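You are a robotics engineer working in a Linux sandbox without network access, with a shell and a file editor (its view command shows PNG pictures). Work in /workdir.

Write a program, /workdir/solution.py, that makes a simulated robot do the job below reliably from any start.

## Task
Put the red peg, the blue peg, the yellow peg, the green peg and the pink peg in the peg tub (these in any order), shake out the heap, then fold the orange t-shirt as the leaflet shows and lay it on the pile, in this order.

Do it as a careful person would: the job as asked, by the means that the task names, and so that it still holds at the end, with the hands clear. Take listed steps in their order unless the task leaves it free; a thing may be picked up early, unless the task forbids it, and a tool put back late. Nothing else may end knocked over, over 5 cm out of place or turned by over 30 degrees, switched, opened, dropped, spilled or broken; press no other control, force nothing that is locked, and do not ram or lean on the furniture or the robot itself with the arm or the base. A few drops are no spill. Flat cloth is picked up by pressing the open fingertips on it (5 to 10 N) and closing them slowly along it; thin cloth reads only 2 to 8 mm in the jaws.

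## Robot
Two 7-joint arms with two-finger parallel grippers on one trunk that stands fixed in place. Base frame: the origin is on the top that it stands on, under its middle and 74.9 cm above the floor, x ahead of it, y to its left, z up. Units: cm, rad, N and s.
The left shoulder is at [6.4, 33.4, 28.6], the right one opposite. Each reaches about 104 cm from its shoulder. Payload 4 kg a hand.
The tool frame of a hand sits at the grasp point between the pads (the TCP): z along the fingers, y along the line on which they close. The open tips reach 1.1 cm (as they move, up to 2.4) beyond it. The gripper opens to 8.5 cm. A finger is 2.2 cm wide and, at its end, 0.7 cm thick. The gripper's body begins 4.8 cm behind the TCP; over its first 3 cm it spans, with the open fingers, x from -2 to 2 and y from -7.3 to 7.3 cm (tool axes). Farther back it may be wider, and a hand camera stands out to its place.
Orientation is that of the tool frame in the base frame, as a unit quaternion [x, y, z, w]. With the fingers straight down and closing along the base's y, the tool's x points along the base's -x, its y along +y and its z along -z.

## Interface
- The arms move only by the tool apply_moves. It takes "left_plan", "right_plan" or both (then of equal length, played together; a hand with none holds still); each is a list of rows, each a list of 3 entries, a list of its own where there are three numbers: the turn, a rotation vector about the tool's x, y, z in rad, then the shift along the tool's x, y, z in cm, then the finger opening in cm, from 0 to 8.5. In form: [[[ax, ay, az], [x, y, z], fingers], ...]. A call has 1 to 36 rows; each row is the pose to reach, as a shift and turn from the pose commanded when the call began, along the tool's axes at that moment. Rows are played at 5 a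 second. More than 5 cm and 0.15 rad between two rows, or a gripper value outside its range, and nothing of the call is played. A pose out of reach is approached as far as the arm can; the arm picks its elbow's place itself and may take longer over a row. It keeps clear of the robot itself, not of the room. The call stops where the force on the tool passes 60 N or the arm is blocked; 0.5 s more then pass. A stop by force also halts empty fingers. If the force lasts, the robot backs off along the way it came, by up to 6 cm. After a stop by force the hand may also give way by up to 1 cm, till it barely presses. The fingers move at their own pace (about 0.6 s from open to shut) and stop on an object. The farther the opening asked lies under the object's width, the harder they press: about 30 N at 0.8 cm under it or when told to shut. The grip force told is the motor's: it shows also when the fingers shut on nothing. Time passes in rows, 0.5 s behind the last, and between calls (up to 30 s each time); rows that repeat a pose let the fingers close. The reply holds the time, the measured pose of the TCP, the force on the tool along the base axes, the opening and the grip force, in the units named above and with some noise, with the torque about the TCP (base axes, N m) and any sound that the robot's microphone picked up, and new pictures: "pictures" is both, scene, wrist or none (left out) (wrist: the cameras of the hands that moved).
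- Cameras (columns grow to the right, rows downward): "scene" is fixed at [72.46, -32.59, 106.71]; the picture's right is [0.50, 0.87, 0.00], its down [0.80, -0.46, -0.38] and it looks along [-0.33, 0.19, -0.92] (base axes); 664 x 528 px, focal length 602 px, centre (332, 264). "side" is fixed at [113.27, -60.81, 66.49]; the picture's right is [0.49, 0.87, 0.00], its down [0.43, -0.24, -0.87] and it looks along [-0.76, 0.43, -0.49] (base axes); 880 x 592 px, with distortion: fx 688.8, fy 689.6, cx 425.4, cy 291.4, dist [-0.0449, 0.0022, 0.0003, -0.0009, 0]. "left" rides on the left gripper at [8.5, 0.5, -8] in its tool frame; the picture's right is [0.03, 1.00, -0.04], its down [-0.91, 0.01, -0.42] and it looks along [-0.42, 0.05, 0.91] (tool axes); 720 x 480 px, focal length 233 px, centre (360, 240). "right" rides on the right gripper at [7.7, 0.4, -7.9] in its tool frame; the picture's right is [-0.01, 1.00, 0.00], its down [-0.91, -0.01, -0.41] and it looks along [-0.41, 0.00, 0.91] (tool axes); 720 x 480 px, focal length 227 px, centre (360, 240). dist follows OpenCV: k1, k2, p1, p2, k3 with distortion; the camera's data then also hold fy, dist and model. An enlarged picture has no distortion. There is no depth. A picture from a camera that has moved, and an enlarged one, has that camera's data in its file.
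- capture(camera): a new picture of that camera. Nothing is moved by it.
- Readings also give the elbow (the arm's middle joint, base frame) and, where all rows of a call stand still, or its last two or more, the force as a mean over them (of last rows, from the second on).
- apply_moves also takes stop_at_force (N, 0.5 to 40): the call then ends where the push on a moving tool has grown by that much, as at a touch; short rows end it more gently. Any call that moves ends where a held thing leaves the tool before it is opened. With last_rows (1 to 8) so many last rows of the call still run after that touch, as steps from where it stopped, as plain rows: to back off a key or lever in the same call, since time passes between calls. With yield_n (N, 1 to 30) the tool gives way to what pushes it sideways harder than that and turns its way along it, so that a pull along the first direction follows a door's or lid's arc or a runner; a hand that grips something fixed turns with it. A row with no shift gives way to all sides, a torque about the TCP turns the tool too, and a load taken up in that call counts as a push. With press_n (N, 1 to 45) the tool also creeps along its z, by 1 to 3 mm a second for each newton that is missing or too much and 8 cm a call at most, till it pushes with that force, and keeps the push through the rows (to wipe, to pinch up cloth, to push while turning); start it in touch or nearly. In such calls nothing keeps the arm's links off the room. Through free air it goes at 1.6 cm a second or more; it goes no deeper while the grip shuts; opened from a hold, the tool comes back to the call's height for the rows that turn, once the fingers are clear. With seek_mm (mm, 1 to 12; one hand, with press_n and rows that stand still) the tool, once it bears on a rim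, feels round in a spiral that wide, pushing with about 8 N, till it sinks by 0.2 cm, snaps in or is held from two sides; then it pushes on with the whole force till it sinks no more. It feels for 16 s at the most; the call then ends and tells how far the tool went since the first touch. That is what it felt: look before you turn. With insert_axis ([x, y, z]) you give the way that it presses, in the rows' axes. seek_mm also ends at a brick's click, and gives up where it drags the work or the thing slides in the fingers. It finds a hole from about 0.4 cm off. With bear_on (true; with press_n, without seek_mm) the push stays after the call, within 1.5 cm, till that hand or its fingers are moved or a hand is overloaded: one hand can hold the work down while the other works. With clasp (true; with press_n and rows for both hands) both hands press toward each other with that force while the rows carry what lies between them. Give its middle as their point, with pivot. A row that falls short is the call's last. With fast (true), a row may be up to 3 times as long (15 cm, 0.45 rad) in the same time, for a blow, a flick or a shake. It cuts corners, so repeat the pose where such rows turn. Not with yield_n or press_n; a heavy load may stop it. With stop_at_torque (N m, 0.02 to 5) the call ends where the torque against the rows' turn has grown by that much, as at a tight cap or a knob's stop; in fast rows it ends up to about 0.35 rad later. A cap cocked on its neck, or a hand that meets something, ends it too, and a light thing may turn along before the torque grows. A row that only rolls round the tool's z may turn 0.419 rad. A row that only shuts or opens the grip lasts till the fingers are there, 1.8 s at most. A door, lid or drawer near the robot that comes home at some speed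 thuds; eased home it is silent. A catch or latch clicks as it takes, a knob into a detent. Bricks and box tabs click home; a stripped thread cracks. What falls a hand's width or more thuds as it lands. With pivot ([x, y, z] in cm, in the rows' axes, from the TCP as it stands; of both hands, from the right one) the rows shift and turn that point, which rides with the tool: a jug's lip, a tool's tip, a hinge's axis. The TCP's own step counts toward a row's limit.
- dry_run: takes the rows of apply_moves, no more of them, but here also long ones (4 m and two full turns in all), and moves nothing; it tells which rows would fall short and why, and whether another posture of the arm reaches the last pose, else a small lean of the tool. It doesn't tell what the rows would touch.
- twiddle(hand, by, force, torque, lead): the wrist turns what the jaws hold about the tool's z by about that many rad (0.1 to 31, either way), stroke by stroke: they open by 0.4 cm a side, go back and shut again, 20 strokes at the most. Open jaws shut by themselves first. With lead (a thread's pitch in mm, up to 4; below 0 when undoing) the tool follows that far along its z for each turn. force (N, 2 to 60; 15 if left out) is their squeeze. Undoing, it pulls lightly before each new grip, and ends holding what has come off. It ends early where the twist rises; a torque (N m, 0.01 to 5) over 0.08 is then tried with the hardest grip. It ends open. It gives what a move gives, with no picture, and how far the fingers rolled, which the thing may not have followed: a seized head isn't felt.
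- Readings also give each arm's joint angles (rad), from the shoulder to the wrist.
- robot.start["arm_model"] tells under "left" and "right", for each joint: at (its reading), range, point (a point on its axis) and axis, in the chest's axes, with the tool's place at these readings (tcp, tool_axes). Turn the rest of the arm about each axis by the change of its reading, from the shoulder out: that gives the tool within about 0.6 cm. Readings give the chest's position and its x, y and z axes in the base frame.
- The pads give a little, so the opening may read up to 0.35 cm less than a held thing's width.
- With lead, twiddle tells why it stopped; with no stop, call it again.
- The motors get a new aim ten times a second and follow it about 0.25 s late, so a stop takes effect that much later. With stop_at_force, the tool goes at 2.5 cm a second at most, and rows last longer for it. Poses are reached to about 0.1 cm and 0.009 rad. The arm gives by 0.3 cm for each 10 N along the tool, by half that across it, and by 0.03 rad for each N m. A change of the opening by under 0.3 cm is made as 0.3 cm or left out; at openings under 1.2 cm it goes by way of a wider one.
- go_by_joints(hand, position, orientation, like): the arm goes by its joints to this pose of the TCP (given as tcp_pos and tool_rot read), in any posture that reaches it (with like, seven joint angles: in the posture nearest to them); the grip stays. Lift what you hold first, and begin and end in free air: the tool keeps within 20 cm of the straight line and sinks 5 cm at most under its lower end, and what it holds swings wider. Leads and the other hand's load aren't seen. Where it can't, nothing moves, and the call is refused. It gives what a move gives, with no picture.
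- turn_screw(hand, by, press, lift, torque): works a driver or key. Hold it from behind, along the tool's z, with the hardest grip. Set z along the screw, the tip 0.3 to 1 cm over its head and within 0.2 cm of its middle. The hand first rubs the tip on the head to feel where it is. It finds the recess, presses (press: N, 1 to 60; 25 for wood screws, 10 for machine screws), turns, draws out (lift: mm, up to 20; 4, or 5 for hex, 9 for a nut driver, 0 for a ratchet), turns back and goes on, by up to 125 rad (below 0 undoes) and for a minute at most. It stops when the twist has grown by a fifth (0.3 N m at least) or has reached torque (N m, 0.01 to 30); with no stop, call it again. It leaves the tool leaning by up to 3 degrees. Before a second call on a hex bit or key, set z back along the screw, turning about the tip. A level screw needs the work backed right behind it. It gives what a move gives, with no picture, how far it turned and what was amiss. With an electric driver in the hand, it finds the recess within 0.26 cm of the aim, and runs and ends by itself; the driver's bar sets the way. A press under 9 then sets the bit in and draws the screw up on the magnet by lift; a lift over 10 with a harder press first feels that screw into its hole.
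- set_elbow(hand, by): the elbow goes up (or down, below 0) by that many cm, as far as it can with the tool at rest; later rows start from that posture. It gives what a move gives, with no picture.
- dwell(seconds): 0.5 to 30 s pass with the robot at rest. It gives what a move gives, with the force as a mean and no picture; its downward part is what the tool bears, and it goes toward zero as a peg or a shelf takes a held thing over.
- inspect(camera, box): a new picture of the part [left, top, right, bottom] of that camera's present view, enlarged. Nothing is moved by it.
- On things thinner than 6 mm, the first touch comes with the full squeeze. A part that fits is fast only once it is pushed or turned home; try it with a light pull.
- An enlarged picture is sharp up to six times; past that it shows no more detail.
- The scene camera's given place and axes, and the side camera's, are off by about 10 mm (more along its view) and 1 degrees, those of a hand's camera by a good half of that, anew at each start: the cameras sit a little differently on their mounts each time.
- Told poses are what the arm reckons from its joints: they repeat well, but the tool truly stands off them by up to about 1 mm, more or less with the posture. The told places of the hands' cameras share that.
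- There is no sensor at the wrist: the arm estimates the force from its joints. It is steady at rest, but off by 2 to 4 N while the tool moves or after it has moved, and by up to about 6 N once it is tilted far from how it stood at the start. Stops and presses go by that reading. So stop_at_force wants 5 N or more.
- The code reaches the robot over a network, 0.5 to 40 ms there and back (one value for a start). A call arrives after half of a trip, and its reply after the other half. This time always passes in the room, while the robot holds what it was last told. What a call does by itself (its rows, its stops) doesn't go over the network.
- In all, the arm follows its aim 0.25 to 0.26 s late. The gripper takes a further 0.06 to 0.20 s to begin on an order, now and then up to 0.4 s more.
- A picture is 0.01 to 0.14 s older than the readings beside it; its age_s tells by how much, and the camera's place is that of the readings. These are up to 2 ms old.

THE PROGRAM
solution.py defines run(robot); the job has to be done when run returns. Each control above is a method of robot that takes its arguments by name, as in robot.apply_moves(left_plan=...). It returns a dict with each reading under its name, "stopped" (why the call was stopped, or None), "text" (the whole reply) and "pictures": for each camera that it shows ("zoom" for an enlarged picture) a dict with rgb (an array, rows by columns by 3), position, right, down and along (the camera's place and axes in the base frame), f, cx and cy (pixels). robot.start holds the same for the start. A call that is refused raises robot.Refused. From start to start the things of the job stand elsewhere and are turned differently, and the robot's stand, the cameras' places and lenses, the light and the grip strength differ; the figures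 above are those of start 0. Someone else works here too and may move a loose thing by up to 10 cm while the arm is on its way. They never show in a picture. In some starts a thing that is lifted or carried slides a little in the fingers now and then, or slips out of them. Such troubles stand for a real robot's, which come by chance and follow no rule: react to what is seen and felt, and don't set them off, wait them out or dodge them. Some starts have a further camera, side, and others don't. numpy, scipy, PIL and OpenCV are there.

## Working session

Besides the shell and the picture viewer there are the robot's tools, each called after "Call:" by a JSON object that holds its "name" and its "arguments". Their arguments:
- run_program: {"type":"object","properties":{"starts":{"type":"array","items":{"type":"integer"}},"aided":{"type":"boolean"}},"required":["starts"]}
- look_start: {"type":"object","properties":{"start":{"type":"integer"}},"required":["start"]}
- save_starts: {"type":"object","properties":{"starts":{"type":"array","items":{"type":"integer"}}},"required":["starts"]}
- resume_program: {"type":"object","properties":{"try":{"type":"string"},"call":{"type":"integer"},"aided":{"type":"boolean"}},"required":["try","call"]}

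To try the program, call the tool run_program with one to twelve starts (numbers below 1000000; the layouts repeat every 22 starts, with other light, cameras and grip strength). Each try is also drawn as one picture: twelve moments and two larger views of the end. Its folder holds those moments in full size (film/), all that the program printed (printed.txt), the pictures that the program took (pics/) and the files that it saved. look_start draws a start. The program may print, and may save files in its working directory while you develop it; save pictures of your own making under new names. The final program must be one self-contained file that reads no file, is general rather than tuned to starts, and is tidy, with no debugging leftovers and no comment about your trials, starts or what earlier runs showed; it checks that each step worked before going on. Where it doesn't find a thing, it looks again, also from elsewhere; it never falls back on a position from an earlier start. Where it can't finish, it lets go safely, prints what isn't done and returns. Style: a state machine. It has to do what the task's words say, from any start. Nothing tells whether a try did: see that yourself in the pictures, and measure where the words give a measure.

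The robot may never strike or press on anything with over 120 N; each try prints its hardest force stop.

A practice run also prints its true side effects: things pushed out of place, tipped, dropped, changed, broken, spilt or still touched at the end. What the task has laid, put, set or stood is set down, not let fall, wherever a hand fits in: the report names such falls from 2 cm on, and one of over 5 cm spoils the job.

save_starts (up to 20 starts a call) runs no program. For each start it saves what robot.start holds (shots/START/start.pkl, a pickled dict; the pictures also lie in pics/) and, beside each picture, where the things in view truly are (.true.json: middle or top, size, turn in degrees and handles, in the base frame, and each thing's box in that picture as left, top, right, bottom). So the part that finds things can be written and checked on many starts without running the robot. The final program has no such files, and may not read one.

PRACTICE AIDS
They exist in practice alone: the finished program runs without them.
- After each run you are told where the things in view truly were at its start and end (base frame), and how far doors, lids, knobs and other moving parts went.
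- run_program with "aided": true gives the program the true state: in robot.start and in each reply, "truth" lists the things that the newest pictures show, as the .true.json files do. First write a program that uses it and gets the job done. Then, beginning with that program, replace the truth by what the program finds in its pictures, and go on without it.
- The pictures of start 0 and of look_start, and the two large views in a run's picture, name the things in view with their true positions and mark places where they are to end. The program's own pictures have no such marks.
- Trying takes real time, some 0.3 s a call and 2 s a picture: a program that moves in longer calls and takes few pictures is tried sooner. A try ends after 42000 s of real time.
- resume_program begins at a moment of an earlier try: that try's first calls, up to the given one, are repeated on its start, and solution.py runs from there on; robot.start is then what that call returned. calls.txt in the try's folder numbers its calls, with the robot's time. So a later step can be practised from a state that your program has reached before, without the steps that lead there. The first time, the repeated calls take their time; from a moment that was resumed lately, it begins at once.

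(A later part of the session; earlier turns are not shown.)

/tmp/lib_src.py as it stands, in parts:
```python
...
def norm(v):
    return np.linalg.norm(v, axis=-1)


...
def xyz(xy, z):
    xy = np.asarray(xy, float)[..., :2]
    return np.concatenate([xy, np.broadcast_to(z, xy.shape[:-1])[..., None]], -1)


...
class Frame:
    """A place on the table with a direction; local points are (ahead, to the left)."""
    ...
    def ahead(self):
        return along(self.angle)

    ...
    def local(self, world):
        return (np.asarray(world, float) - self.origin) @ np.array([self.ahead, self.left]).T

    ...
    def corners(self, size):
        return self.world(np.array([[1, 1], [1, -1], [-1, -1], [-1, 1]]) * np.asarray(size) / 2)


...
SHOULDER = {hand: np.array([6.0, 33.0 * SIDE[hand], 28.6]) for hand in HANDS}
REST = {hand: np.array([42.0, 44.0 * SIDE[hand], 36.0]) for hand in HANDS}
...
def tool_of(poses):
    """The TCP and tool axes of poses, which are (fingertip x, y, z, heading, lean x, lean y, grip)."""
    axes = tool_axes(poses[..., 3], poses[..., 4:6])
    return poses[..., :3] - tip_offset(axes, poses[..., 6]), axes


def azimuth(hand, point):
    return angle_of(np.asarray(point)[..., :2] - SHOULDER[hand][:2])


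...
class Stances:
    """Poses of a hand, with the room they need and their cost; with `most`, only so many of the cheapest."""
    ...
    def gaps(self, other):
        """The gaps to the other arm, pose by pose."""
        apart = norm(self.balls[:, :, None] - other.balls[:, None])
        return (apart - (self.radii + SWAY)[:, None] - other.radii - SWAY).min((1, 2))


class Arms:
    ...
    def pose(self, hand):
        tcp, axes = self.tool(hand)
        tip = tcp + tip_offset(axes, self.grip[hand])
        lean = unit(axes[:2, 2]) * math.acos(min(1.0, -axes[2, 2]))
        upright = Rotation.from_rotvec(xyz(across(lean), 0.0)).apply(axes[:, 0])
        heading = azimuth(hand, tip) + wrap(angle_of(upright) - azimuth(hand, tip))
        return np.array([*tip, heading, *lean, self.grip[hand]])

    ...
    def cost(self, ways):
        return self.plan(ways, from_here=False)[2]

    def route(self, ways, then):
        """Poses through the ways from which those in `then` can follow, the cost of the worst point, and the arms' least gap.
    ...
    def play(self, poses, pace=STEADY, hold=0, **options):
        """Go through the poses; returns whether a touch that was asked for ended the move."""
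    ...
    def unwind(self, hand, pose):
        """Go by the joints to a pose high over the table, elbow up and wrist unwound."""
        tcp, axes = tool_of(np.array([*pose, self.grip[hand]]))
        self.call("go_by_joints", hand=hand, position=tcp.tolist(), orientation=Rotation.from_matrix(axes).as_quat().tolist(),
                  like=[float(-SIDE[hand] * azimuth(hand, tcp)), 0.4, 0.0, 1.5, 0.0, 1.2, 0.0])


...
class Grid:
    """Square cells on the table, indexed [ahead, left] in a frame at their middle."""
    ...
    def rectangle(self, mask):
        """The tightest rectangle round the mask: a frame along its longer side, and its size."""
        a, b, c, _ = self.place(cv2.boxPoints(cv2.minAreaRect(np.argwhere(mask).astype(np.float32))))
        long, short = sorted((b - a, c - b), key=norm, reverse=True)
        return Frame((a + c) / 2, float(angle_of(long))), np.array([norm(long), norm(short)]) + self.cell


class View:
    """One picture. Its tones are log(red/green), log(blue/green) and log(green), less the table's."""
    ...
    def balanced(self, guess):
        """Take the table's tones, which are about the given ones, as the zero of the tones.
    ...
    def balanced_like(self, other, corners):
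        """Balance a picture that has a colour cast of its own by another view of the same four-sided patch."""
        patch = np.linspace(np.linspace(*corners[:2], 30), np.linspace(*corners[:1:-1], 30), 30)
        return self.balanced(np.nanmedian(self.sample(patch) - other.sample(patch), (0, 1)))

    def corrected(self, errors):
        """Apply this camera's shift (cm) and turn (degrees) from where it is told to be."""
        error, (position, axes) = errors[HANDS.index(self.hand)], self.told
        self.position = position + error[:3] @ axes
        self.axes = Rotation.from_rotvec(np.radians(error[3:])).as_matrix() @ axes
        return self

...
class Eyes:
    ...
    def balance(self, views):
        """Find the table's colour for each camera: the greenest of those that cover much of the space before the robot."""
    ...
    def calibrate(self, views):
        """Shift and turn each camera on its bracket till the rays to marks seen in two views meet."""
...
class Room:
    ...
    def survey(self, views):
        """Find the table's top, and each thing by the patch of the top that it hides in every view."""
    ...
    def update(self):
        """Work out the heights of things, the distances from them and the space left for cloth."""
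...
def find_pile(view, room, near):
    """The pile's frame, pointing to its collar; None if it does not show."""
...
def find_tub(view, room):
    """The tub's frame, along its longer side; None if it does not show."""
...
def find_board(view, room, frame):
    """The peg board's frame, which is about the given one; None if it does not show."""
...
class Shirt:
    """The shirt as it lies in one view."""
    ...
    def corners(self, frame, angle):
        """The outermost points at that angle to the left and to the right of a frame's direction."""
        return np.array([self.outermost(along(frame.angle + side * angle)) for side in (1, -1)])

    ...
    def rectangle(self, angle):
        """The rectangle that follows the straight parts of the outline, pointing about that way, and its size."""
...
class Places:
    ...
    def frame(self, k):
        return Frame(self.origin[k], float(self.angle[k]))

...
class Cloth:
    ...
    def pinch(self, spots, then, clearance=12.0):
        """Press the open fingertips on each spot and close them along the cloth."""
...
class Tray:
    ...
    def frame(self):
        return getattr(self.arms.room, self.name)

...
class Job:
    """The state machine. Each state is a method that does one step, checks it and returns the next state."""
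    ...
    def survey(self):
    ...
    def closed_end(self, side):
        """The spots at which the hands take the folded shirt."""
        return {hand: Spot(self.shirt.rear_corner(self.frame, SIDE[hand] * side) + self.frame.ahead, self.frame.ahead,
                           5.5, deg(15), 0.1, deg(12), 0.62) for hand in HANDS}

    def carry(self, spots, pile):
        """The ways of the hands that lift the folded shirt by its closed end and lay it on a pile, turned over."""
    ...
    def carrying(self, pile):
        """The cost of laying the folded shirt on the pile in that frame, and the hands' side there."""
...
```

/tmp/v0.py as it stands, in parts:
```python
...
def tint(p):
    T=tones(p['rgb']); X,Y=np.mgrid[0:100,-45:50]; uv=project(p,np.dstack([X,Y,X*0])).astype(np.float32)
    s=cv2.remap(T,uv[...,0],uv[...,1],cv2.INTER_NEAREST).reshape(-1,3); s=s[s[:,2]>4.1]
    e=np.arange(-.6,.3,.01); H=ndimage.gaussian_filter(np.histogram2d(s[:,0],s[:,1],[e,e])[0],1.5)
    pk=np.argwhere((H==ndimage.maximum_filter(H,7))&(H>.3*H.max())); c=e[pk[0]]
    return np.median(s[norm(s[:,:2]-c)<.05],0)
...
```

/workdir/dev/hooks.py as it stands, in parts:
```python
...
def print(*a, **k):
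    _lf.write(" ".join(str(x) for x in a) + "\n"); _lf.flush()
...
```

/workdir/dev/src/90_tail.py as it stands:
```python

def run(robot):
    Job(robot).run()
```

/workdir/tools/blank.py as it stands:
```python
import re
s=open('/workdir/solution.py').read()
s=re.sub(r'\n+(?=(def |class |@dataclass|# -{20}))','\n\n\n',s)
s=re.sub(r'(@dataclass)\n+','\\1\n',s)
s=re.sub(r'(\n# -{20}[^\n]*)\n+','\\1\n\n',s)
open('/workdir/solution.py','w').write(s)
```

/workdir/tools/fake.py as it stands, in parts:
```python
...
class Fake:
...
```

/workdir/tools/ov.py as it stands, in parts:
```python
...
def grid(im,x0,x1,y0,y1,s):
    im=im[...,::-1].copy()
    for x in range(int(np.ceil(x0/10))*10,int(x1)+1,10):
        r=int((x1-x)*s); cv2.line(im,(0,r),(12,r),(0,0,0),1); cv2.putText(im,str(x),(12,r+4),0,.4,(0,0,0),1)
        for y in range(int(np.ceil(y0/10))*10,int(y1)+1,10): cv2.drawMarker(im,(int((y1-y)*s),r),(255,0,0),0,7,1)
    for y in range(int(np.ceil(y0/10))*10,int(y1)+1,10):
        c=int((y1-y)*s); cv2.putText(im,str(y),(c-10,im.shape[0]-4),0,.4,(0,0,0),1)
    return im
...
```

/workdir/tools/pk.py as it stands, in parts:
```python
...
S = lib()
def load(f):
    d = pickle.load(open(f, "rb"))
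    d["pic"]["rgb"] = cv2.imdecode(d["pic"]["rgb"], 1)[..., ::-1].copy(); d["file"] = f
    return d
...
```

View /workdir/view/a.png

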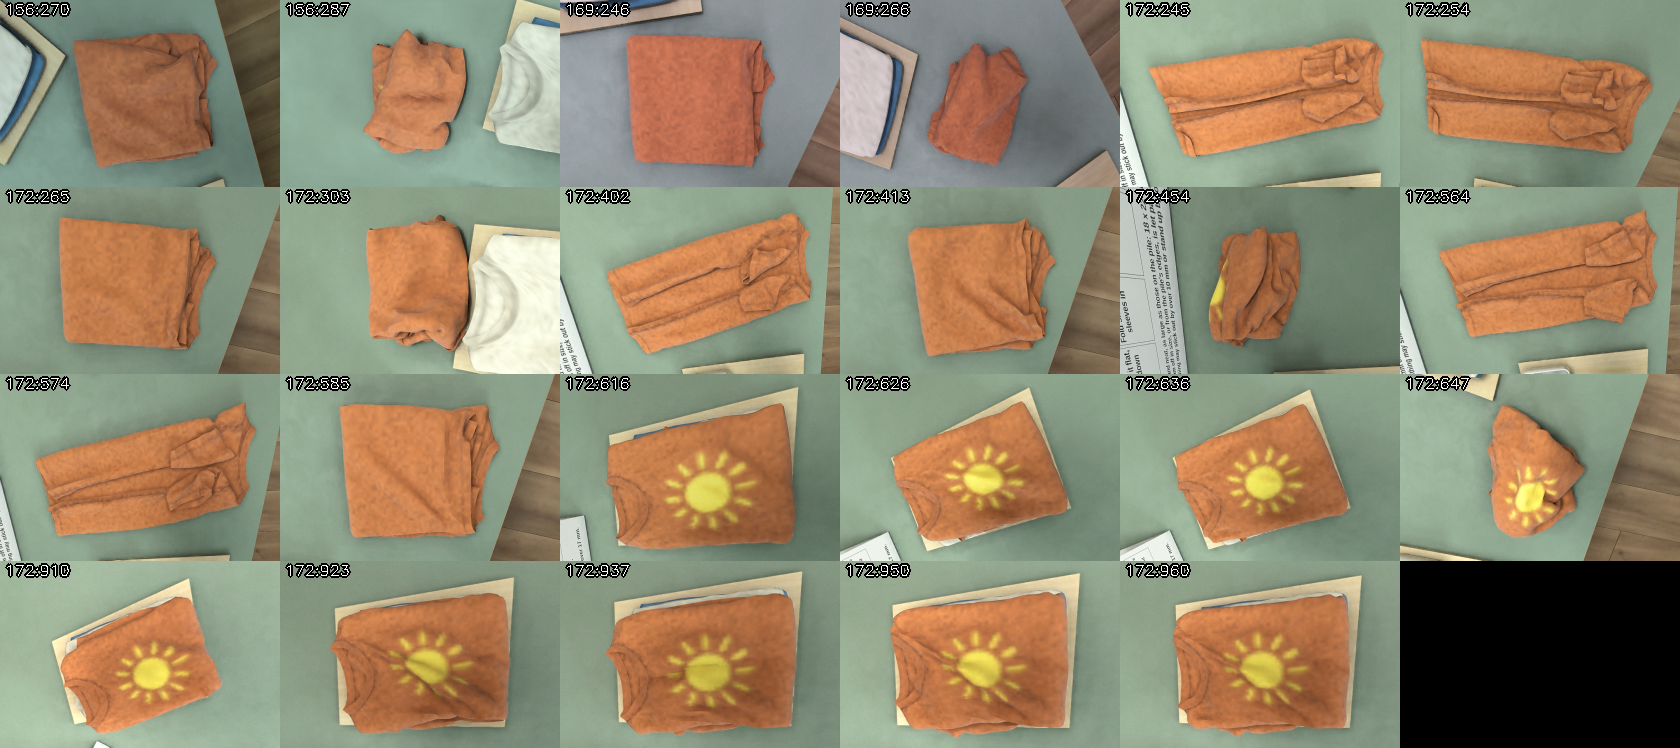

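```bash
cd /workdir && cat > tools/rebuild.py <<'EOF'
"""rebuild the state of a final-build try from its pictures"""
import sys,json,math; sys.path.insert(0,'/workdir/tools')
from fake import *
def picture(run,s,n):
    f=glob.glob(f'/workdir/runs/{run:03d}_start{s}/pics/{n:03d}_*.png')[0]
    p=json.load(open(f[:-4]+'.json')); p['rgb']=cv2.imread(f)[...,::-1].copy(); return p,f[:-4].split('_')[-1]
def numbers(run,s): return [int(os.path.basename(f)[:3]) for f in sorted(glob.glob(f'/workdir/runs/{run:03d}_start{s}/pics/*.png')) if not os.path.basename(f).startswith('000')]
class Try:
    def __init__(t,run,s,table):
        t.run,t.s=run,s; t.rb=Fake(); j=t.j=S.Job(t.rb); r=j.room; N=numbers(run,s)
        for h in S.HANDS: j.arms.grip[h]=4.0; j.arms.unwind(h,[*S.REST[h],S.azimuth(h,S.REST[h]),0,0])
        c=f'/tmp/try_{run}_{s}.pkl'
        if os.path.exists(c):
            d,j.eyes.tint,j.eyes.error=pickle.load(open(c,'rb')); r.__dict__.update(d)
        else:
            j.views=[S.View(*picture(run,s,n)) for n in N[:6]]; j.eyes.balance(j.views); j.eyes.calibrate(j.views); r.survey(j.views); r.table=table
            v=t.view(N[6]); r.tub=S.find_tub(v,r) or r.tub; r.board=S.find_board(v,r,r.board) or r.board; r.update()
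            pickle.dump((r.__dict__,j.eyes.tint,j.eyes.error),open(c,'wb'))
    def view(t,n):
        p,h=picture(t.run,t.s,n); return S.View(p,h).balanced(t.j.eyes.tint[h]).corrected(t.j.eyes.error)
    def aim(t,v):
        h,w=v.rgb.shape[:2]; ray=np.r_[(np.array([w/2,h/2])-v.centre)/v.focal,1]@v.axes; return (v.position+ray*(0-v.position[2])/ray[2])[:2]
    def shirt(t,n,height=0.8):
        p=t.view(n-1); z=S.View(picture(t.run,t.s,n)[0],p.hand).corrected(t.j.eyes.error); c=t.aim(z); r=t.j.room
        z.balanced_like(p,S.xyz(S.Frame(c,0.).corners((26,26)),r.table))
        t.j.shirt=S.Shirt(z,r,S.Grid(S.Frame(c,0.),(72,72),0.125),height); return t.j.shirt
    def pile(t,n):
        v=t.view(n); r=t.j.room; p=S.find_pile(v,r,S.Frame(v.position[:2],0.))
        if p: r.pile=p; r.update()
        return p
EOF
cat > /tmp/c.py <<'EOF'
import sys; sys.path.insert(0,'/workdir/tools')
from rebuild import *
np.set_printoptions(suppress=True,linewidth=200)
CASES=[(48,156,-0.2,267,270,'FAIL'),(48,156,-0.2,412,415,'ok'),(49,169,-0.5,242,246,'FAIL'),(49,169,-0.5,420,423,'ok'),(49,172,-0.6,282,286,'FAIL'),(49,172,-0.6,432,435,'FAIL'),(49,172,-0.6,601,604,'ok'),(49,172,-0.6,895,898,'askew'),(49,178,-0.2,249,252,'askew')]
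for run,s,tab,pn,zn,tag in CASES:
    t=Try(run,s,tab); j=t.j; p=t.pile(pn); sh=t.shirt(zn)
    fr,size=sh.rectangle(sh.grid.rectangle(sh.mask)[0].angle)
    L=fr.local(sh.points)
    if (L[:,0]>size[0]/2-1).sum()>(L[:,0]<-size[0]/2+1).sum(): fr.angle+=math.pi
    j.frame=sh.rectangle(fr.angle)[0]
    c,side=j.carrying(p); spots=j.closed_end(-side); ways=j.carry(spots,p)
    j.cloth.pinch(spots,ways,15.0)
    poses,worst,gap=j.arms.route(ways,{})
    print(s,zn,tag,'pile',p.origin.round(0),round(math.degrees(p.angle)),'shirt',j.frame.origin.round(0),round(math.degrees(j.frame.angle)),'cost %.1f worst %.1f gap %.1f'%(c,worst,gap))
    st={h:S.Stances(h,poses[h],0.0,j.room) for h in S.HANDS}; G=st['left'].gaps(st['right'])
    for k in range(len(G))[-7:]:
        o=''
        for h in S.HANDS:
            P=poses[h][k]; tcp,ax=S.tool_of(P); w=tcp-31*ax[:,2]
            o+=f" {h[0]}{P[:3].round(0).astype(int)} h{math.degrees(P[3]):.0f} l{np.degrees(P[4:6]).round(0).astype(int)} span{S.norm(w-S.SHOULDER[h]):.0f} c{st[h].cost[k]:.1f}"
        if k-len(G) in(-6,-4,-2): print('    ',o,'gap %.1f'%G[k])
EOF
python3 /tmp/c.py
```

```text
156 270 FAIL pile [67.  5.] 35 shirt [ 52. -21.] 76 cost 78.7 worst 6.7 gap 0.4
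      l[84  6 30] h-72 l[ 27 -31] span70 c0.8 r[76 19 30] h-72 l[46 15] span68 c0.9 gap 0.7
      l[80  4 23] h-72 l[ 19 -33] span68 c0.7 r[72 16 23] h-72 l[38 12] span66 c0.7 gap 1.6
      l[65 -6  6] h-72 l[  4 -38] span61 c2.8 r[57  7  6] h-72 l[15  5] span57 c1.1 gap 1.2Traceback (most recent call last):
  File "/tmp/c.py", line 12, in <module>
    j.cloth.pinch(spots,ways,15.0)
    ~~~~~~~~~~~~~^^^^^^^^^^^^^^^^^
  File "/tmp/lib_src.py", line 1409, in pinch
    raise Trouble("the fingers have no room there")
sol.Trouble: the fingers have no room there
```

```bash
cd /workdir && sed -i 's/^    j.cloth.pinch(spots,ways,15.0)/    j.room.top[:]=True\n    try: j.cloth.pinch(spots,ways,15.0)\n    except S.Trouble as e: print(s,zn,e,j.frame,j.room.tub,j.room.leaflet); continue/' /tmp/c.py; python3 /tmp/c.py
```

```text
156 270 FAIL pile [67.  5.] 35 shirt [ 52. -21.] 76 cost 78.7 worst 6.7 gap 0.4
      l[84  6 30] h-72 l[ 27 -31] span70 c0.8 r[76 19 30] h-72 l[46 15] span68 c0.9 gap 0.7
      l[80  4 23] h-72 l[ 19 -33] span68 c0.7 r[72 16 23] h-72 l[38 12] span66 c0.7 gap 1.6
      l[65 -6  6] h-72 l[  4 -38] span61 c2.8 r[57  7  6] h-72 l[15  5] span57 c1.1 gap 1.2
156 415 the arms can't get there Frame(origin=array([ 46.46444945, -23.82381162]), angle=np.float64(1.2539531341430388)) Frame(origin=array([26.35105044, -4.65367385]), angle=np.float64(0.03490658503988664)) Frame(origin=array([42.11413285, 28.36779461]), angle=np.float64(0.10122909661567112))
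169 246 FAIL pile [77.  2.] 37 shirt [ 62. -19.] -66 cost 29.8 worst 3.5 gap 1.8
      l[84 17 30] h-53 l[ 25 -20] span72 c0.8 r[93  5 30] h-38 l[49 23] span71 c1.0 gap 7.6
      l[81 14 22] h-53 l[ 25 -20] span66 c0.5 r[89  3 22] h-38 l[44 16] span69 c0.8 gap 6.0
      l[66  3  6] h-53 l[ 13 -30] span56 c1.1 r[75 -8  6] h-38 l[25 -9] span64 c1.1 gap 2.1
169 423 ok pile [80. -0.] 87 shirt [ 60. -19.] -63 cost 32.9 worst 4.0 gap 0.8
      l[74 15 30] h-167 l[32 -1] span62 c0.5 r[88 14 30] h-2 l[39 47] span71 c1.0 gap 5.0
      l[74 10 22] h-167 l[32 -1] span60 c0.5 r[88 10 22] h-2 l[32 39] span72 c0.9 gap 4.7
      l[73 -7  6] h-167 l[34 -8] span61 c2.2 r[87 -8  6] h-2 l[31  7] span68 c1.7 gap 2.0
172 286 FAIL pile [77. -9.] 71 shirt [ 54. -22.] -77 cost 16.0 worst 3.1 gap 0.9
      l[75  7 30] h-4 l[ 31 -10] span64 c0.4 r[88  3 30] h-19 l[33 39] span71 c0.9 gap 7.1
      l[74  3 22] h-4 l[ 31 -10] span61 c0.3 r[86 -1 22] h-19 l[28 24] span71 c0.8 gap 5.8
      l[ 68 -14   6] h-4 l[ 31 -10] span62 c1.0 r[ 80 -18   6] h-19 l[23  9] span64 c1.0 gap 3.0
172 435 FAIL pile [76. -4.] 76 shirt [ 55. -24.] -70 cost 20.0 worst 4.1 gap 1.2
      l[73 12 30] h-15 l[ 28 -16] span62 c0.3 r[88  8 30] h-15 l[37 40] span71 c0.9 gap 8.3
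      l[72  8 22] h-15 l[ 28 -16] span58 c0.3 r[86  4 22] h-15 l[32 24] span71 c0.8 gap 5.3
      l[67 -9  6] h-15 l[ 28 -16] span58 c1.0 r[ 82 -13   6] h-15 l[28  9] span63 c1.8 gap 2.6
172 604 ok pile [73. -4.] 90 shirt [ 53. -25.] -74 cost 13.6 worst 3.0 gap 2.3
      l[66 11 30] h-180 l[25  8] span62 c0.5 r[80 11 30] h0 l[19 48] span72 c0.9 gap 6.8
      l[66  6 22] h-180 l[25  8] span61 c0.5 r[80  6 22] h0 l[19 32] span72 c0.8 gap 5.3
      l[ 66 -11   6] h-180 l[25 -8] span62 c1.1 r[ 80 -11   6] h0 l[19 16] span66 c1.1 gap 4.7
172 898 askew pile [73. -1.] 43 shirt [ 54. -22.] -78 cost 17.9 worst 3.5 gap 1.1
      l[79 14 30] h-32 l[ 21 -13] span71 c0.7 r[89  4 30] h-47 l[48 19] span69 c0.8 gap 5.8
      l[76 11 22] h-32 l[ 21 -13] span65 c0.4 r[85  1 22] h-47 l[36  8] span70 c0.8 gap 3.7
      l[63 -1  6] h-32 l[ 13 -27] span55 c1.8 r[ 72 -11   6] h-47 l[24 -3] span58 c1.1 gap 3.8
178 252 askew pile [ 76. -14.] 64 shirt [ 51. -21.] 75 cost 76.6 worst 12.5 gap 1.2
      l[87 -3 30] h-39 l[ 34 -27] span73 c7.1 r[75  3 30] h-39 l[30 27] span63 c0.5 gap 1.4
      l[86 -7 23] h-39 l[ 29 -34] span71 c0.9 r[73 -2 23] h-39 l[25 21] span62 c0.3 gap 1.8
      l[ 79 -23   6] h-39 l[ 24 -40] span70 c8.9 r[ 66 -18   6] h-39 l[15  9] span54 c0.8 gap 1.3
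```

```bash
cd /workdir && grep -h 'other arm' runs/0[34]*_start*/log.txt | cut -c1-420 | tail -14; cat tools/gaps.py | head -30
```

```text
   c334 [3032s] t=679.4 apply_m36 L[34.3,21.9,23.6] h-160 l[20,3] o3.64 F[2,0,2] sw9 R[34.9,10.9,4.4] h-12 l[0,0] o3.56 F[0,0,0] sw9 !! left hand out of reach: row 24 (row 24: the arm would meet the other arm; short by 0.5 cm and 0.035 rad) qL[-0.536, -0.243, -0.897, 2.194, -0.019, 0.785, 2.429] qR[1.312, 0.819, 0.555, 1.559, -0.508, 0.908, -0.794]
   c349 [3064s] t=717.6 apply_m36 L[34.2,22.4,23.9] h-158 l[10,4] o3.64 F[2,-0,0] sw5 R[34.7,10.8,4.4] h-12 l[-0,0] o3.56 F[2,-0,0] sw10 !! left hand out of reach: row 23 (row 23: the arm would meet the other arm; short by 1.0 cm and 0.087 rad) qL[-0.991, -0.106, -1.346, 2.042, 0.037, 0.984, 2.388] qR[1.34, 0.833, 0.611, 1.559, -0.562, 0.937, -0.75]
   c352 [3066s] t=720.6 apply_m18 L[34.3,22.3,24] h-159 l[11,4] o3.6 F[2,1,1] sw5 R[34.9,10.8,4.3] h-13 l[0,0] o3.56 F[0,0,-0] sw9 !! left hand out of reach: row 2 (row 2: the arm would meet the other arm; short by 1.0 cm and 0.087 rad) qL[-0.967, -0.115, -1.311, 2.044, 0.021, 0.977, 2.409] qR[1.297, 0.813, 0.532, 1.562, -0.492, 0.901, -0.81]
   c355 [3069s] t=723.6 apply_m18 L[34.4,22.5,24.1] h-158 l[10,4] o3.64 F[2,0,0] sw5 R[34.9,10.8,4.3] h-12 l[0,0] o3.56 F[1,0,-0] sw7 !! left hand out of reach: row 2 (row 2: the arm would meet the other arm; short by 1.2 cm and 0.087 rad) qL[-0.977, -0.105, -1.318, 2.037, 0.024, 0.988, 2.402] qR[1.232, 0.792, 0.412, 1.559, -0.379, 0.869, -0.887]
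   c383 [3887s] t=757.9 apply_m14 L[14.1,-19.4,10.6] h-183 l[-14,-1] o3.69 F[2,1,1] sw33 R[24.3,-25.2,9.4] h-16 l[-19,7] o3.8 F[-2,-1,2] sw10 !! left hand out of reach: row 12 (row 12: the arm would meet the other arm; short by 1.3 cm and 0.052 rad) qL[0.705, 1.34, -1.66, 1.412, 1.168, 1.543, 1.04] qR[0.794, 0.403, 0.843, 2.335, -0.49, 0.953, 0.152]
   c172 [1275s] t=305.7 apply_m4 L[43.9,10.6,1.3] h-169 l[20,4] o3.84 F[0,-2,-1] sw4 R[58.5,12.5,0.4] h11 l[6,1] o3.75 F[-1,2,0] sw5 !! left hand out of reach: row 3 (row 3: the arm would meet the other arm; short by 0.9 cm and 0.017 rad) qL[0.894, 0.654, 0.246, 2.126, 0.658, 0.197, 1.604] qR[0.887, 1.148, 0.429, 0.876, -0.384, 1.082, -0.361]
   c478 [5277s] t=932.1 apply_m18 L[41.8,6.6,17.1] h-138 l[27,-3] o3.85 F[-2,0,1] sw2 R[55.1,7.8,10.9] h1 l[-0,0] o3.85 F[-0,0,2] sw6 !! left hand out of reach: row 13 (row 13: the arm would meet the other arm; short by 1.4 cm and 0.087 rad) qL[0.667, 0.243, -0.215, 2.096, 0.733, 0.579, 0.958] qR[0.88, 0.958, 0.483, 0.956, -0.407, 1.307, -0.466]
   c372 [3744s] t=754.1 apply_m36 L[30.3,13.2,13.2] h39 l[0,-33] o5.49 F[-0,2,-1] sw1 R[28.8,9.6,5.1] h17 l[-9,10] o5.49 F[-2,0,1] sw2 !! stopped in row 29 (left hand): the arm was blocked (hand on the other arm)
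lay_on_pile: a move was stopped: stopped in row 29 (left hand): the arm was blocked (hand on the other arm); the commanded pose is now the measured one
   c384 [3787s] t=784.2 apply_m29 L[32.2,12.8,14] h10 l[0,-35] o5.49 F[-0,3,-1] sw6 R[26.3,10.6,15.1] h-26 l[-16,35] o5.49 F[-2,2,-1] sw4 !! stopped in row 17 (left hand): the arm was blocked (hand on the other arm)
lay_on_pile: a move was stopped: stopped in row 17 (left hand): the arm was blocked (hand on the other arm); the commanded pose is now the measured one
   c167 [2162s] t=301.3 apply_m18 L[44,11.4,16.1] h-145 l[31,12] o3.84 F[-1,-1,-0] sw8 R[56.5,10.9,12.5] h15 l[8,7] o3.77 F[2,1,0] sw7 !! left hand out of reach: row 14 (row 14: the arm would meet the other arm; short by 1.1 cm and 0.035 rad) qL[1.447, 0.393, 0.717, 2.087, 0.517, 0.571, 1.312] qR[0.935, 0.892, 0.524, 1.068, -0.475, 1.101, -0.175]
   c185 [2357s] t=330.3 apply_m23 L[56.6,11.8,5.1] h15 l[-18,-5] o3.84 F[0,-1,1] sw14 R[46.3,1.3,15.6] h0 l[-0,0] o3.71 F[0,-0,0] sw8 !! right hand out of reach: row 19 (row 19: the arm would meet the other arm; short by 2.9 cm and 0.157 rad) qL[0.67, 1.127, 0.935, 1.093, -0.892, 1.618, -0.096] qR[1.037, 0.674, 0.59, 1.412, -0.389, 1.175, -0.391]
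   c217 [3388s] t=397.6 apply_m10 L[14.1,-21.3,7.6] h14 l[-12,-7] o3.67 F[-1,2,2] sw22 R[25.8,-25.9,5] h-18 l[-24,7] o3.76 F[0,-0,-1] sw16 !! left hand out of reach: row 10 (row 10: the arm would meet the other arm; short by 2.6 cm and 0.07 rad) qL[0.744, 1.056, -1.138, 1.489, 0.824, 1.051, -2.185] qR[0.744, 0.695, 0.923, 2.264, -0.689, 1.052, 0.412]
import sys,re; sys.path.insert(0,'/workdir/tools')
from pk import *
r=S.Room()
names=['tcp','b11','b17','b24','wrist','f','f','kn','kn','cam','plug','br','br','fa1','fa2','fa3','elbow','ua1','ua2','ua3']
def poses(l):
    o={}
    for m in re.finditer(r'([LR])\[([^\]]*)\] h(\S+) l\[([^\]]*)\] o(\S+) F\S+ sw(\d+)',l):
        o['left' if m[1]=='L' else 'right']=(np.array([*map(float,m[2].split(',')),np.radians(float(m[3])),*np.radians(list(map(float,m[4].split(',')))),float(m[5])]),int(m[6]))
    return o
ok=[]
for run in map(int,sys.argv[1:]):
  for f in sorted(glob.glob(f'/workdir/runs/{run:03d}_start*/log.txt')):
    prev=-9
    for l in open(f):
        p=poses(l)
        if len(p)<2: continue
        a,b=(S.Stances(h,p[h][0][None],0.0,r) for h in S.HANDS)
        g=S.norm(a.balls[0][:,None]-b.balls[0])-a.radii[:,None]-b.radii
        i,j=np.unravel_index(g.argmin(),g.shape); c=int(l.split()[0][1:])
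        txt=f"{f.split('_start')[1][:-8]}:{c} gap {g.min():.1f} {names[i]}-{names[j]} sw {p['left'][1]},{p['right'][1]}"
        if 'other arm' in l:
            if c-prev>3: print('MEET',txt)
            prev=c
        else: ok.append((g.min(),txt))
for g,t in sorted(ok)[:22]: print('  ok',t)
```

```bash
cd /workdir && cat tools/chain.py | head -40; python3 - <<'EOF'
import pickle
s=pickle.load(open('/workdir/shots/0/start.pkl','rb'))
m=s['arm_model']['right']
print(type(m), m.keys() if isinstance(m,dict) else len(m))
print(m)
EOF
python3 - <<'EOF'
import re
s=open('/tmp/c.py').read()
s=s.replace("    if (L[:,0]>size[0]/2-1).sum()>(L[:,0]<-size[0]/2+1).sum(): fr.angle+=math.pi","    if fr.ahead[1]>0: fr.angle+=math.pi")
s=s.replace("    poses,worst,gap=j.arms.route(ways,{})","    poses,worst,gap=j.arms.route(ways,{}); poses={h:np.vstack([j.arms.pose(h),poses[h]]) for h in poses}; t0=t.rb.t; j.arms.play({h:poses[h][1:-5] for h in poses},(3.0,0.12),hold=2); tag+=' T%.1f'%(t.rb.t-t0)")
s=s.replace("range(len(G))[-7:]","range(len(G))").replace("if k-len(G) in(-6,-4,-2):","if k-len(G)<-5 and 'ok' not in tag or 'askew' in tag and k-len(G) in(-4,-2):")
open('/tmp/c.py','w').write(s)
EOF
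python3 /tmp/c.py
```

```text
"""strip, packet and pile measures side by side: chain.py RUNS"""
import sys,re,glob,os,numpy as np
X=[]
for run in map(int,sys.argv[1:]):
  for d0 in sorted(glob.glob(f'/workdir/runs/{run:03d}_start*')):
    cur={}
    if not os.path.exists(d0+'/log.txt'): continue
    for l in open(d0+'/log.txt'):
        m=re.match(r'   M c(\d+) (\w+)',l)
        if not m: continue
        v={k:float(x) for k,x in re.findall(r'(\w+)=(\S+)',l)}
        if m[2]=='judge': cur={}
        if m[2]=='fold_hem' or m[2] not in cur: cur[m[2]]=v; cur[m[2]]['c']=int(m[1])
        if m[2]=='check_pile' and len(cur)==4:
            j,a,b,c=(cur[k] for k in('judge','fold_hem','check_packet','check_pile')); cur={}
            r=dict(area=j['area'],off=a['off'],w=a['width'],w3=a['w3'],w20=a['w20'],w35=a['w35'],pw=b['width'],pl=b['length'],pout=b['out'],W=c['width'],L=c['length'],dv=c['dv'],du=c['du'],turn=c['turn'],edges=c['edges'],out=c['out'],collar=c.get('collar',np.nan))
            if os.environ.get('V'): print(run,d0.split('start')[1],*(f"{k} {x:.1f}" for k,x in r.items()))
            if c['edges']<5: X.append(list(r.values()))
X=np.array(X); print(len(X)); print('    ',*(f"{k:>6}" for k in r))
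for n,v in (('mean',np.nanmean(X,0)),('sd',np.nanstd(X,0)),('min',np.nanmin(X,0)),('max',np.nanmax(X,0)),('~W',np.corrcoef(np.nan_to_num(X).T)[9]),('~w',np.corrcoef(np.nan_to_num(X).T)[2])): print(f"{n:4}",*(f"{x:6.1f}" if abs(x)>9 else f"{x:6.2f}" for x in v))
<class 'dict'> dict_keys(['at', 'range', 'point', 'axis', 'slides', 'tcp', 'tool_axes'])
{'at': [-0.20333, 0.30683, 0.49271, 1.63171, -0.15132, 1.2418, -2.41554], 'range': [[-3.05433, 3.05433], [-2.19911, 2.19911], [-3.05433, 3.05433], [0.03491, 2.53073], [-3.05433, 3.05433], [-2.04204, 2.04204], [-3.05433, 3.05433]], 'point': [[6.0, -33.0, -12.83], [5.89, -33.53, 0.0], [11.99, -35.43, 20.06], [18.61, -36.22, 40.02], [33.75, -48.82, 33.19], [41.26, -55.46, 29.76], [41.26, -55.45, 13.01]], 'axis': [[0.0, 0.0, 1.0], [0.2019, 0.9794, 0.0], [-0.2959, 0.061, -0.9533], [0.6195, 0.7719, -0.1429], [-0.7078, 0.628, 0.3236], [0.6636, 0.7481, -0.0003], [0.0006, -0.0001, 1.0]], 'slides': [False, False, False, False, False, False, False], 'tcp': [41.26, -55.44, -1.19], 'tool_axes': [[-1.0, -0.0004, 0.0006], [-0.0004, 1.0, 0.0001], [-0.0006, 0.0001, -1.0]]}
156 270 FAIL T7.7 pile [67.  5.] 35 shirt [ 52. -22.] 256 cost 28.1 worst 2.5 gap 1.3
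      l[ 47 -12   0] h1 l[ 28 -11] span47 c5.7 r[ 62 -16   1] h1 l[ 16 -11] span53 c3.3 gap 1.3
      l[ 45 -16   8] h1 l[ 19 -16] span51 c0.3 r[ 60 -20   8] h1 l[12  8] span50 c0.1 gap 4.4
      l[ 43 -25  19] h1 l[ 19 -24] span56 c0.3 r[ 58 -28  19] h1 l[12  8] span51 c0.1 gap 5.7
      l[ 43 -26  30] h1 l[ 19 -24] span61 c0.3 r[ 58 -29  30] h1 l[12  8] span57 c0.1 gap 5.7
      l[ 54 -10  30] h-12 l[ 15 -20] span61 c0.2 r[ 67 -17  30] h-12 l[14  5] span65 c0.3 gap 4.4
      l[64  5 30] h-26 l[ 13 -15] span64 c0.3 r[75 -5 30] h-26 l[18  9] span72 c0.7 gap 4.5
      l[75 19 30] h-40 l[19 -6] span68 c0.5 r[84  7 30] h-40 l[35 22] span71 c0.9 gap 5.7
156 415 ok T7.1 pile [60.  1.] 10 shirt [ 46. -24.] 252 cost 15.1 worst 1.6 gap 2.7
169 246 FAIL T7.5 pile [77.  2.] 37 shirt [ 62. -19.] -66 cost 29.8 worst 3.5 gap 1.8
      l[ 51 -14  -1] h24 l[39  4] span55 c1.0 r[65 -8 -1] h39 l[19  1] span55 c3.4 gap 1.8
      l[ 53 -18   8] h23 l[35 -2] span58 c0.5 r[ 67 -12   8] h38 l[10 18] span58 c0.2 gap 4.1
      l[ 57 -26  18] h23 l[ 41 -17] span60 c0.6 r[ 70 -20  18] h38 l[15 12] span61 c0.2 gap 4.4
      l[ 57 -27  30] h23 l[ 45 -24] span60 c0.6 r[ 70 -21  30] h38 l[15 12] span66 c0.4 gap 4.1
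      l[ 63 -16  30] h4 l[ 33 -22] span61 c0.4 r[ 77 -15  30] h19 l[21 16] span69 c0.6 gap 4.2
      l[69 -5 30] h-15 l[ 28 -16] span64 c0.4 r[83 -8 30] h0 l[25 24] span72 c0.8 gap 5.2
      l[76  6 30] h-34 l[ 26 -17] span67 c0.5 r[88 -2 30] h-19 l[37 30] span70 c0.8 gap 7.2
      l[84 17 30] h-53 l[ 25 -20] span72 c0.8 r[93  5 30] h-38 l[49 23] span71 c1.0 gap 7.6
169 423 ok T6.7 pile [80. -0.] 87 shirt [ 60. -19.] -63 cost 32.9 worst 4.0 gap 0.8
172 286 FAIL T6.7 pile [77. -9.] 71 shirt [ 54. -22.] -77 cost 16.0 worst 3.1 gap 0.9
      l[ 46 -15  -1] h28 l[36  6] span55 c0.6 r[ 59 -12  -1] h13 l[21 -7] span49 c0.9 gap 0.9
      l[ 46 -20   7] h28 l[35  1] span57 c0.5 r[ 60 -17   7] h13 l[16 12] span47 c0.2 gap 3.1
      l[ 48 -28  18] h28 l[ 43 -14] span59 c0.6 r[ 62 -25  18] h13 l[16 12] span52 c0.2 gap 3.2
      l[ 48 -29  29] h28 l[ 46 -21] span59 c0.6 r[ 62 -26  29] h13 l[16 12] span57 c0.2 gap 3.6
      l[ 62 -11  29] h12 l[34 -9] span61 c0.4 r[ 75 -11  29] h-3 l[20 15] span68 c0.5 gap 4.5
      l[75  7 30] h-4 l[ 31 -10] span64 c0.4 r[88  3 30] h-19 l[33 39] span71 c0.9 gap 7.1
172 435 FAIL T7.1 pile [76. -4.] 76 shirt [ 55. -24.] -70 cost 20.0 worst 4.1 gap 1.2
      l[ 45 -19  -1] h20 l[33 -1] span56 c0.5 r[ 60 -13  -1] h20 l[22 -5] span48 c2.6 gap 1.3
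      l[ 47 -23   7] h21 l[35 -3] span59 c0.5 r[ 61 -18   7] h21 l[15 14] span49 c0.2 gap 3.2
      l[ 50 -31  18] h21 l[ 41 -18] span61 c0.6 r[ 64 -26  18] h21 l[20 17] span52 c0.2 gap 4.1
      l[ 50 -32  29] h21 l[ 44 -26] span61 c0.6 r[ 64 -27  29] h21 l[20 17] span57 c0.2 gap 4.7
      l[ 57 -17  29] h9 l[ 35 -19] span59 c0.4 r[ 72 -15  29] h9 l[22 20] span63 c0.3 gap 4.8
      l[65 -3 29] h-3 l[ 30 -18] span58 c0.3 r[80 -3 29] h-3 l[26 23] span69 c0.7 gap 5.1
      l[73 12 30] h-15 l[ 28 -16] span62 c0.3 r[88  8 30] h-15 l[37 40] span71 c0.9 gap 8.3
172 604 ok T7.1 pile [73. -4.] 90 shirt [ 53. -25.] -74 cost 13.6 worst 3.0 gap 2.3
172 898 askew T7.1 pile [73. -1.] 43 shirt [ 54. -22.] -78 cost 17.9 worst 3.5 gap 1.1
      l[ 46 -15  -1] h27 l[36  6] span55 c0.5 r[ 59 -13  -1] h12 l[21 -8] span49 c2.2 gap 1.1
      l[ 46 -20   7] h27 l[35  0] span57 c0.5 r[ 60 -17   7] h12 l[17 12] span47 c0.2 gap 3.3
      l[ 48 -28  18] h27 l[ 37 -17] span59 c0.5 r[ 62 -25  18] h12 l[17 12] span52 c0.2 gap 5.3
      l[ 48 -29  29] h27 l[ 40 -24] span59 c0.6 r[ 62 -26  29] h12 l[17 12] span57 c0.2 gap 5.5
      l[ 58 -15  29] h7 l[ 28 -21] span60 c0.3 r[ 72 -16  29] h-8 l[21 13] span64 c0.3 gap 5.3
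      l[68  0 29] h-12 l[ 21 -21] span64 c0.3 r[80 -6 29] h-27 l[28 13] span70 c0.7 gap 5.3
      l[79 14 30] h-32 l[ 21 -13] span71 c0.7 r[89  4 30] h-47 l[48 19] span69 c0.8 gap 5.8
      l[76 11 22] h-32 l[ 21 -13] span65 c0.4 r[85  1 22] h-47 l[36  8] span70 c0.8 gap 3.7
      l[63 -1  6] h-32 l[ 13 -27] span55 c1.8 r[ 72 -11   6] h-47 l[24 -3] span58 c1.1 gap 3.8
178 252 askew T6.7 pile [ 76. -14.] 64 shirt [ 51. -21.] 255 cost 34.5 worst 2.9 gap 0.5
      l[ 47 -11   0] h0 l[ 28 -12] span46 c6.3 r[ 60 -15   0] h-15 l[  9 -15] span56 c4.6 gap 0.5
      l[ 45 -15   8] h-2 l[31 -9] span50 c0.7 r[ 58 -19   8] h-17 l[14  4] span48 c0.1 gap 2.7
      l[ 43 -24  19] h-2 l[ 31 -17] span55 c0.4 r[ 56 -28  19] h-17 l[14  4] span49 c0.1 gap 4.0
      l[ 43 -25  30] h-2 l[ 31 -17] span60 c0.4 r[ 56 -29  30] h-17 l[14  4] span54 c0.1 gap 4.0
      l[ 59 -11  30] h-6 l[ 29 -19] span59 c0.3 r[ 72 -16  30] h-21 l[17 11] span67 c0.4 gap 5.2
      l[76  2 30] h-10 l[ 29 -13] span67 c0.5 r[88 -3 30] h-25 l[32 38] span71 c0.9 gap 8.3
      l[74 -2 23] h-10 l[ 29 -13] span64 c0.4 r[86 -7 23] h-25 l[25 24] span72 c0.8 gap 6.6
      l[ 66 -18   6] h-10 l[ 29 -13] span63 c1.3 r[ 79 -24   6] h-25 l[18  9] span64 c1.0 gap 3.7
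```

```bash
cd /workdir && ls && ls dev/src && wc -l dev/src/* && cat build.sh
```

```text
bak
build.sh
dev
pics
runs
shots
solution.py
start0
tools
view
00_head.py
10_arms.py
20_view.py
22_eyes.py
25_room.py
30_shirt.py
35_layout.py
40_cloth.py
50_job.py
60_spread.py
70_fold.py
90_tail.py
   102 dev/src/00_head.py
   473 dev/src/10_arms.py
   148 dev/src/20_view.py
    67 dev/src/22_eyes.py
   284 dev/src/25_room.py
   223 dev/src/30_shirt.py
    53 dev/src/35_layout.py
   298 dev/src/40_cloth.py
   263 dev/src/50_job.py
   203 dev/src/60_spread.py
   253 dev/src/70_fold.py
     3 dev/src/90_tail.py
  2370 total
#!/bin/sh
cd /workdir
if [ "$1" = final ]; then cat dev/src/*.py | grep -v '# DEV' > solution.py; python3 tools/blank.py; else cat dev/src/[0-8]*.py $EXTRA dev/src/90_tail.py dev/hooks.py $AFTER > solution.py; fi
python3 -c "import ast;ast.parse(open('/workdir/solution.py').read())"; wc -l solution.py
python3 tools/names.py
```

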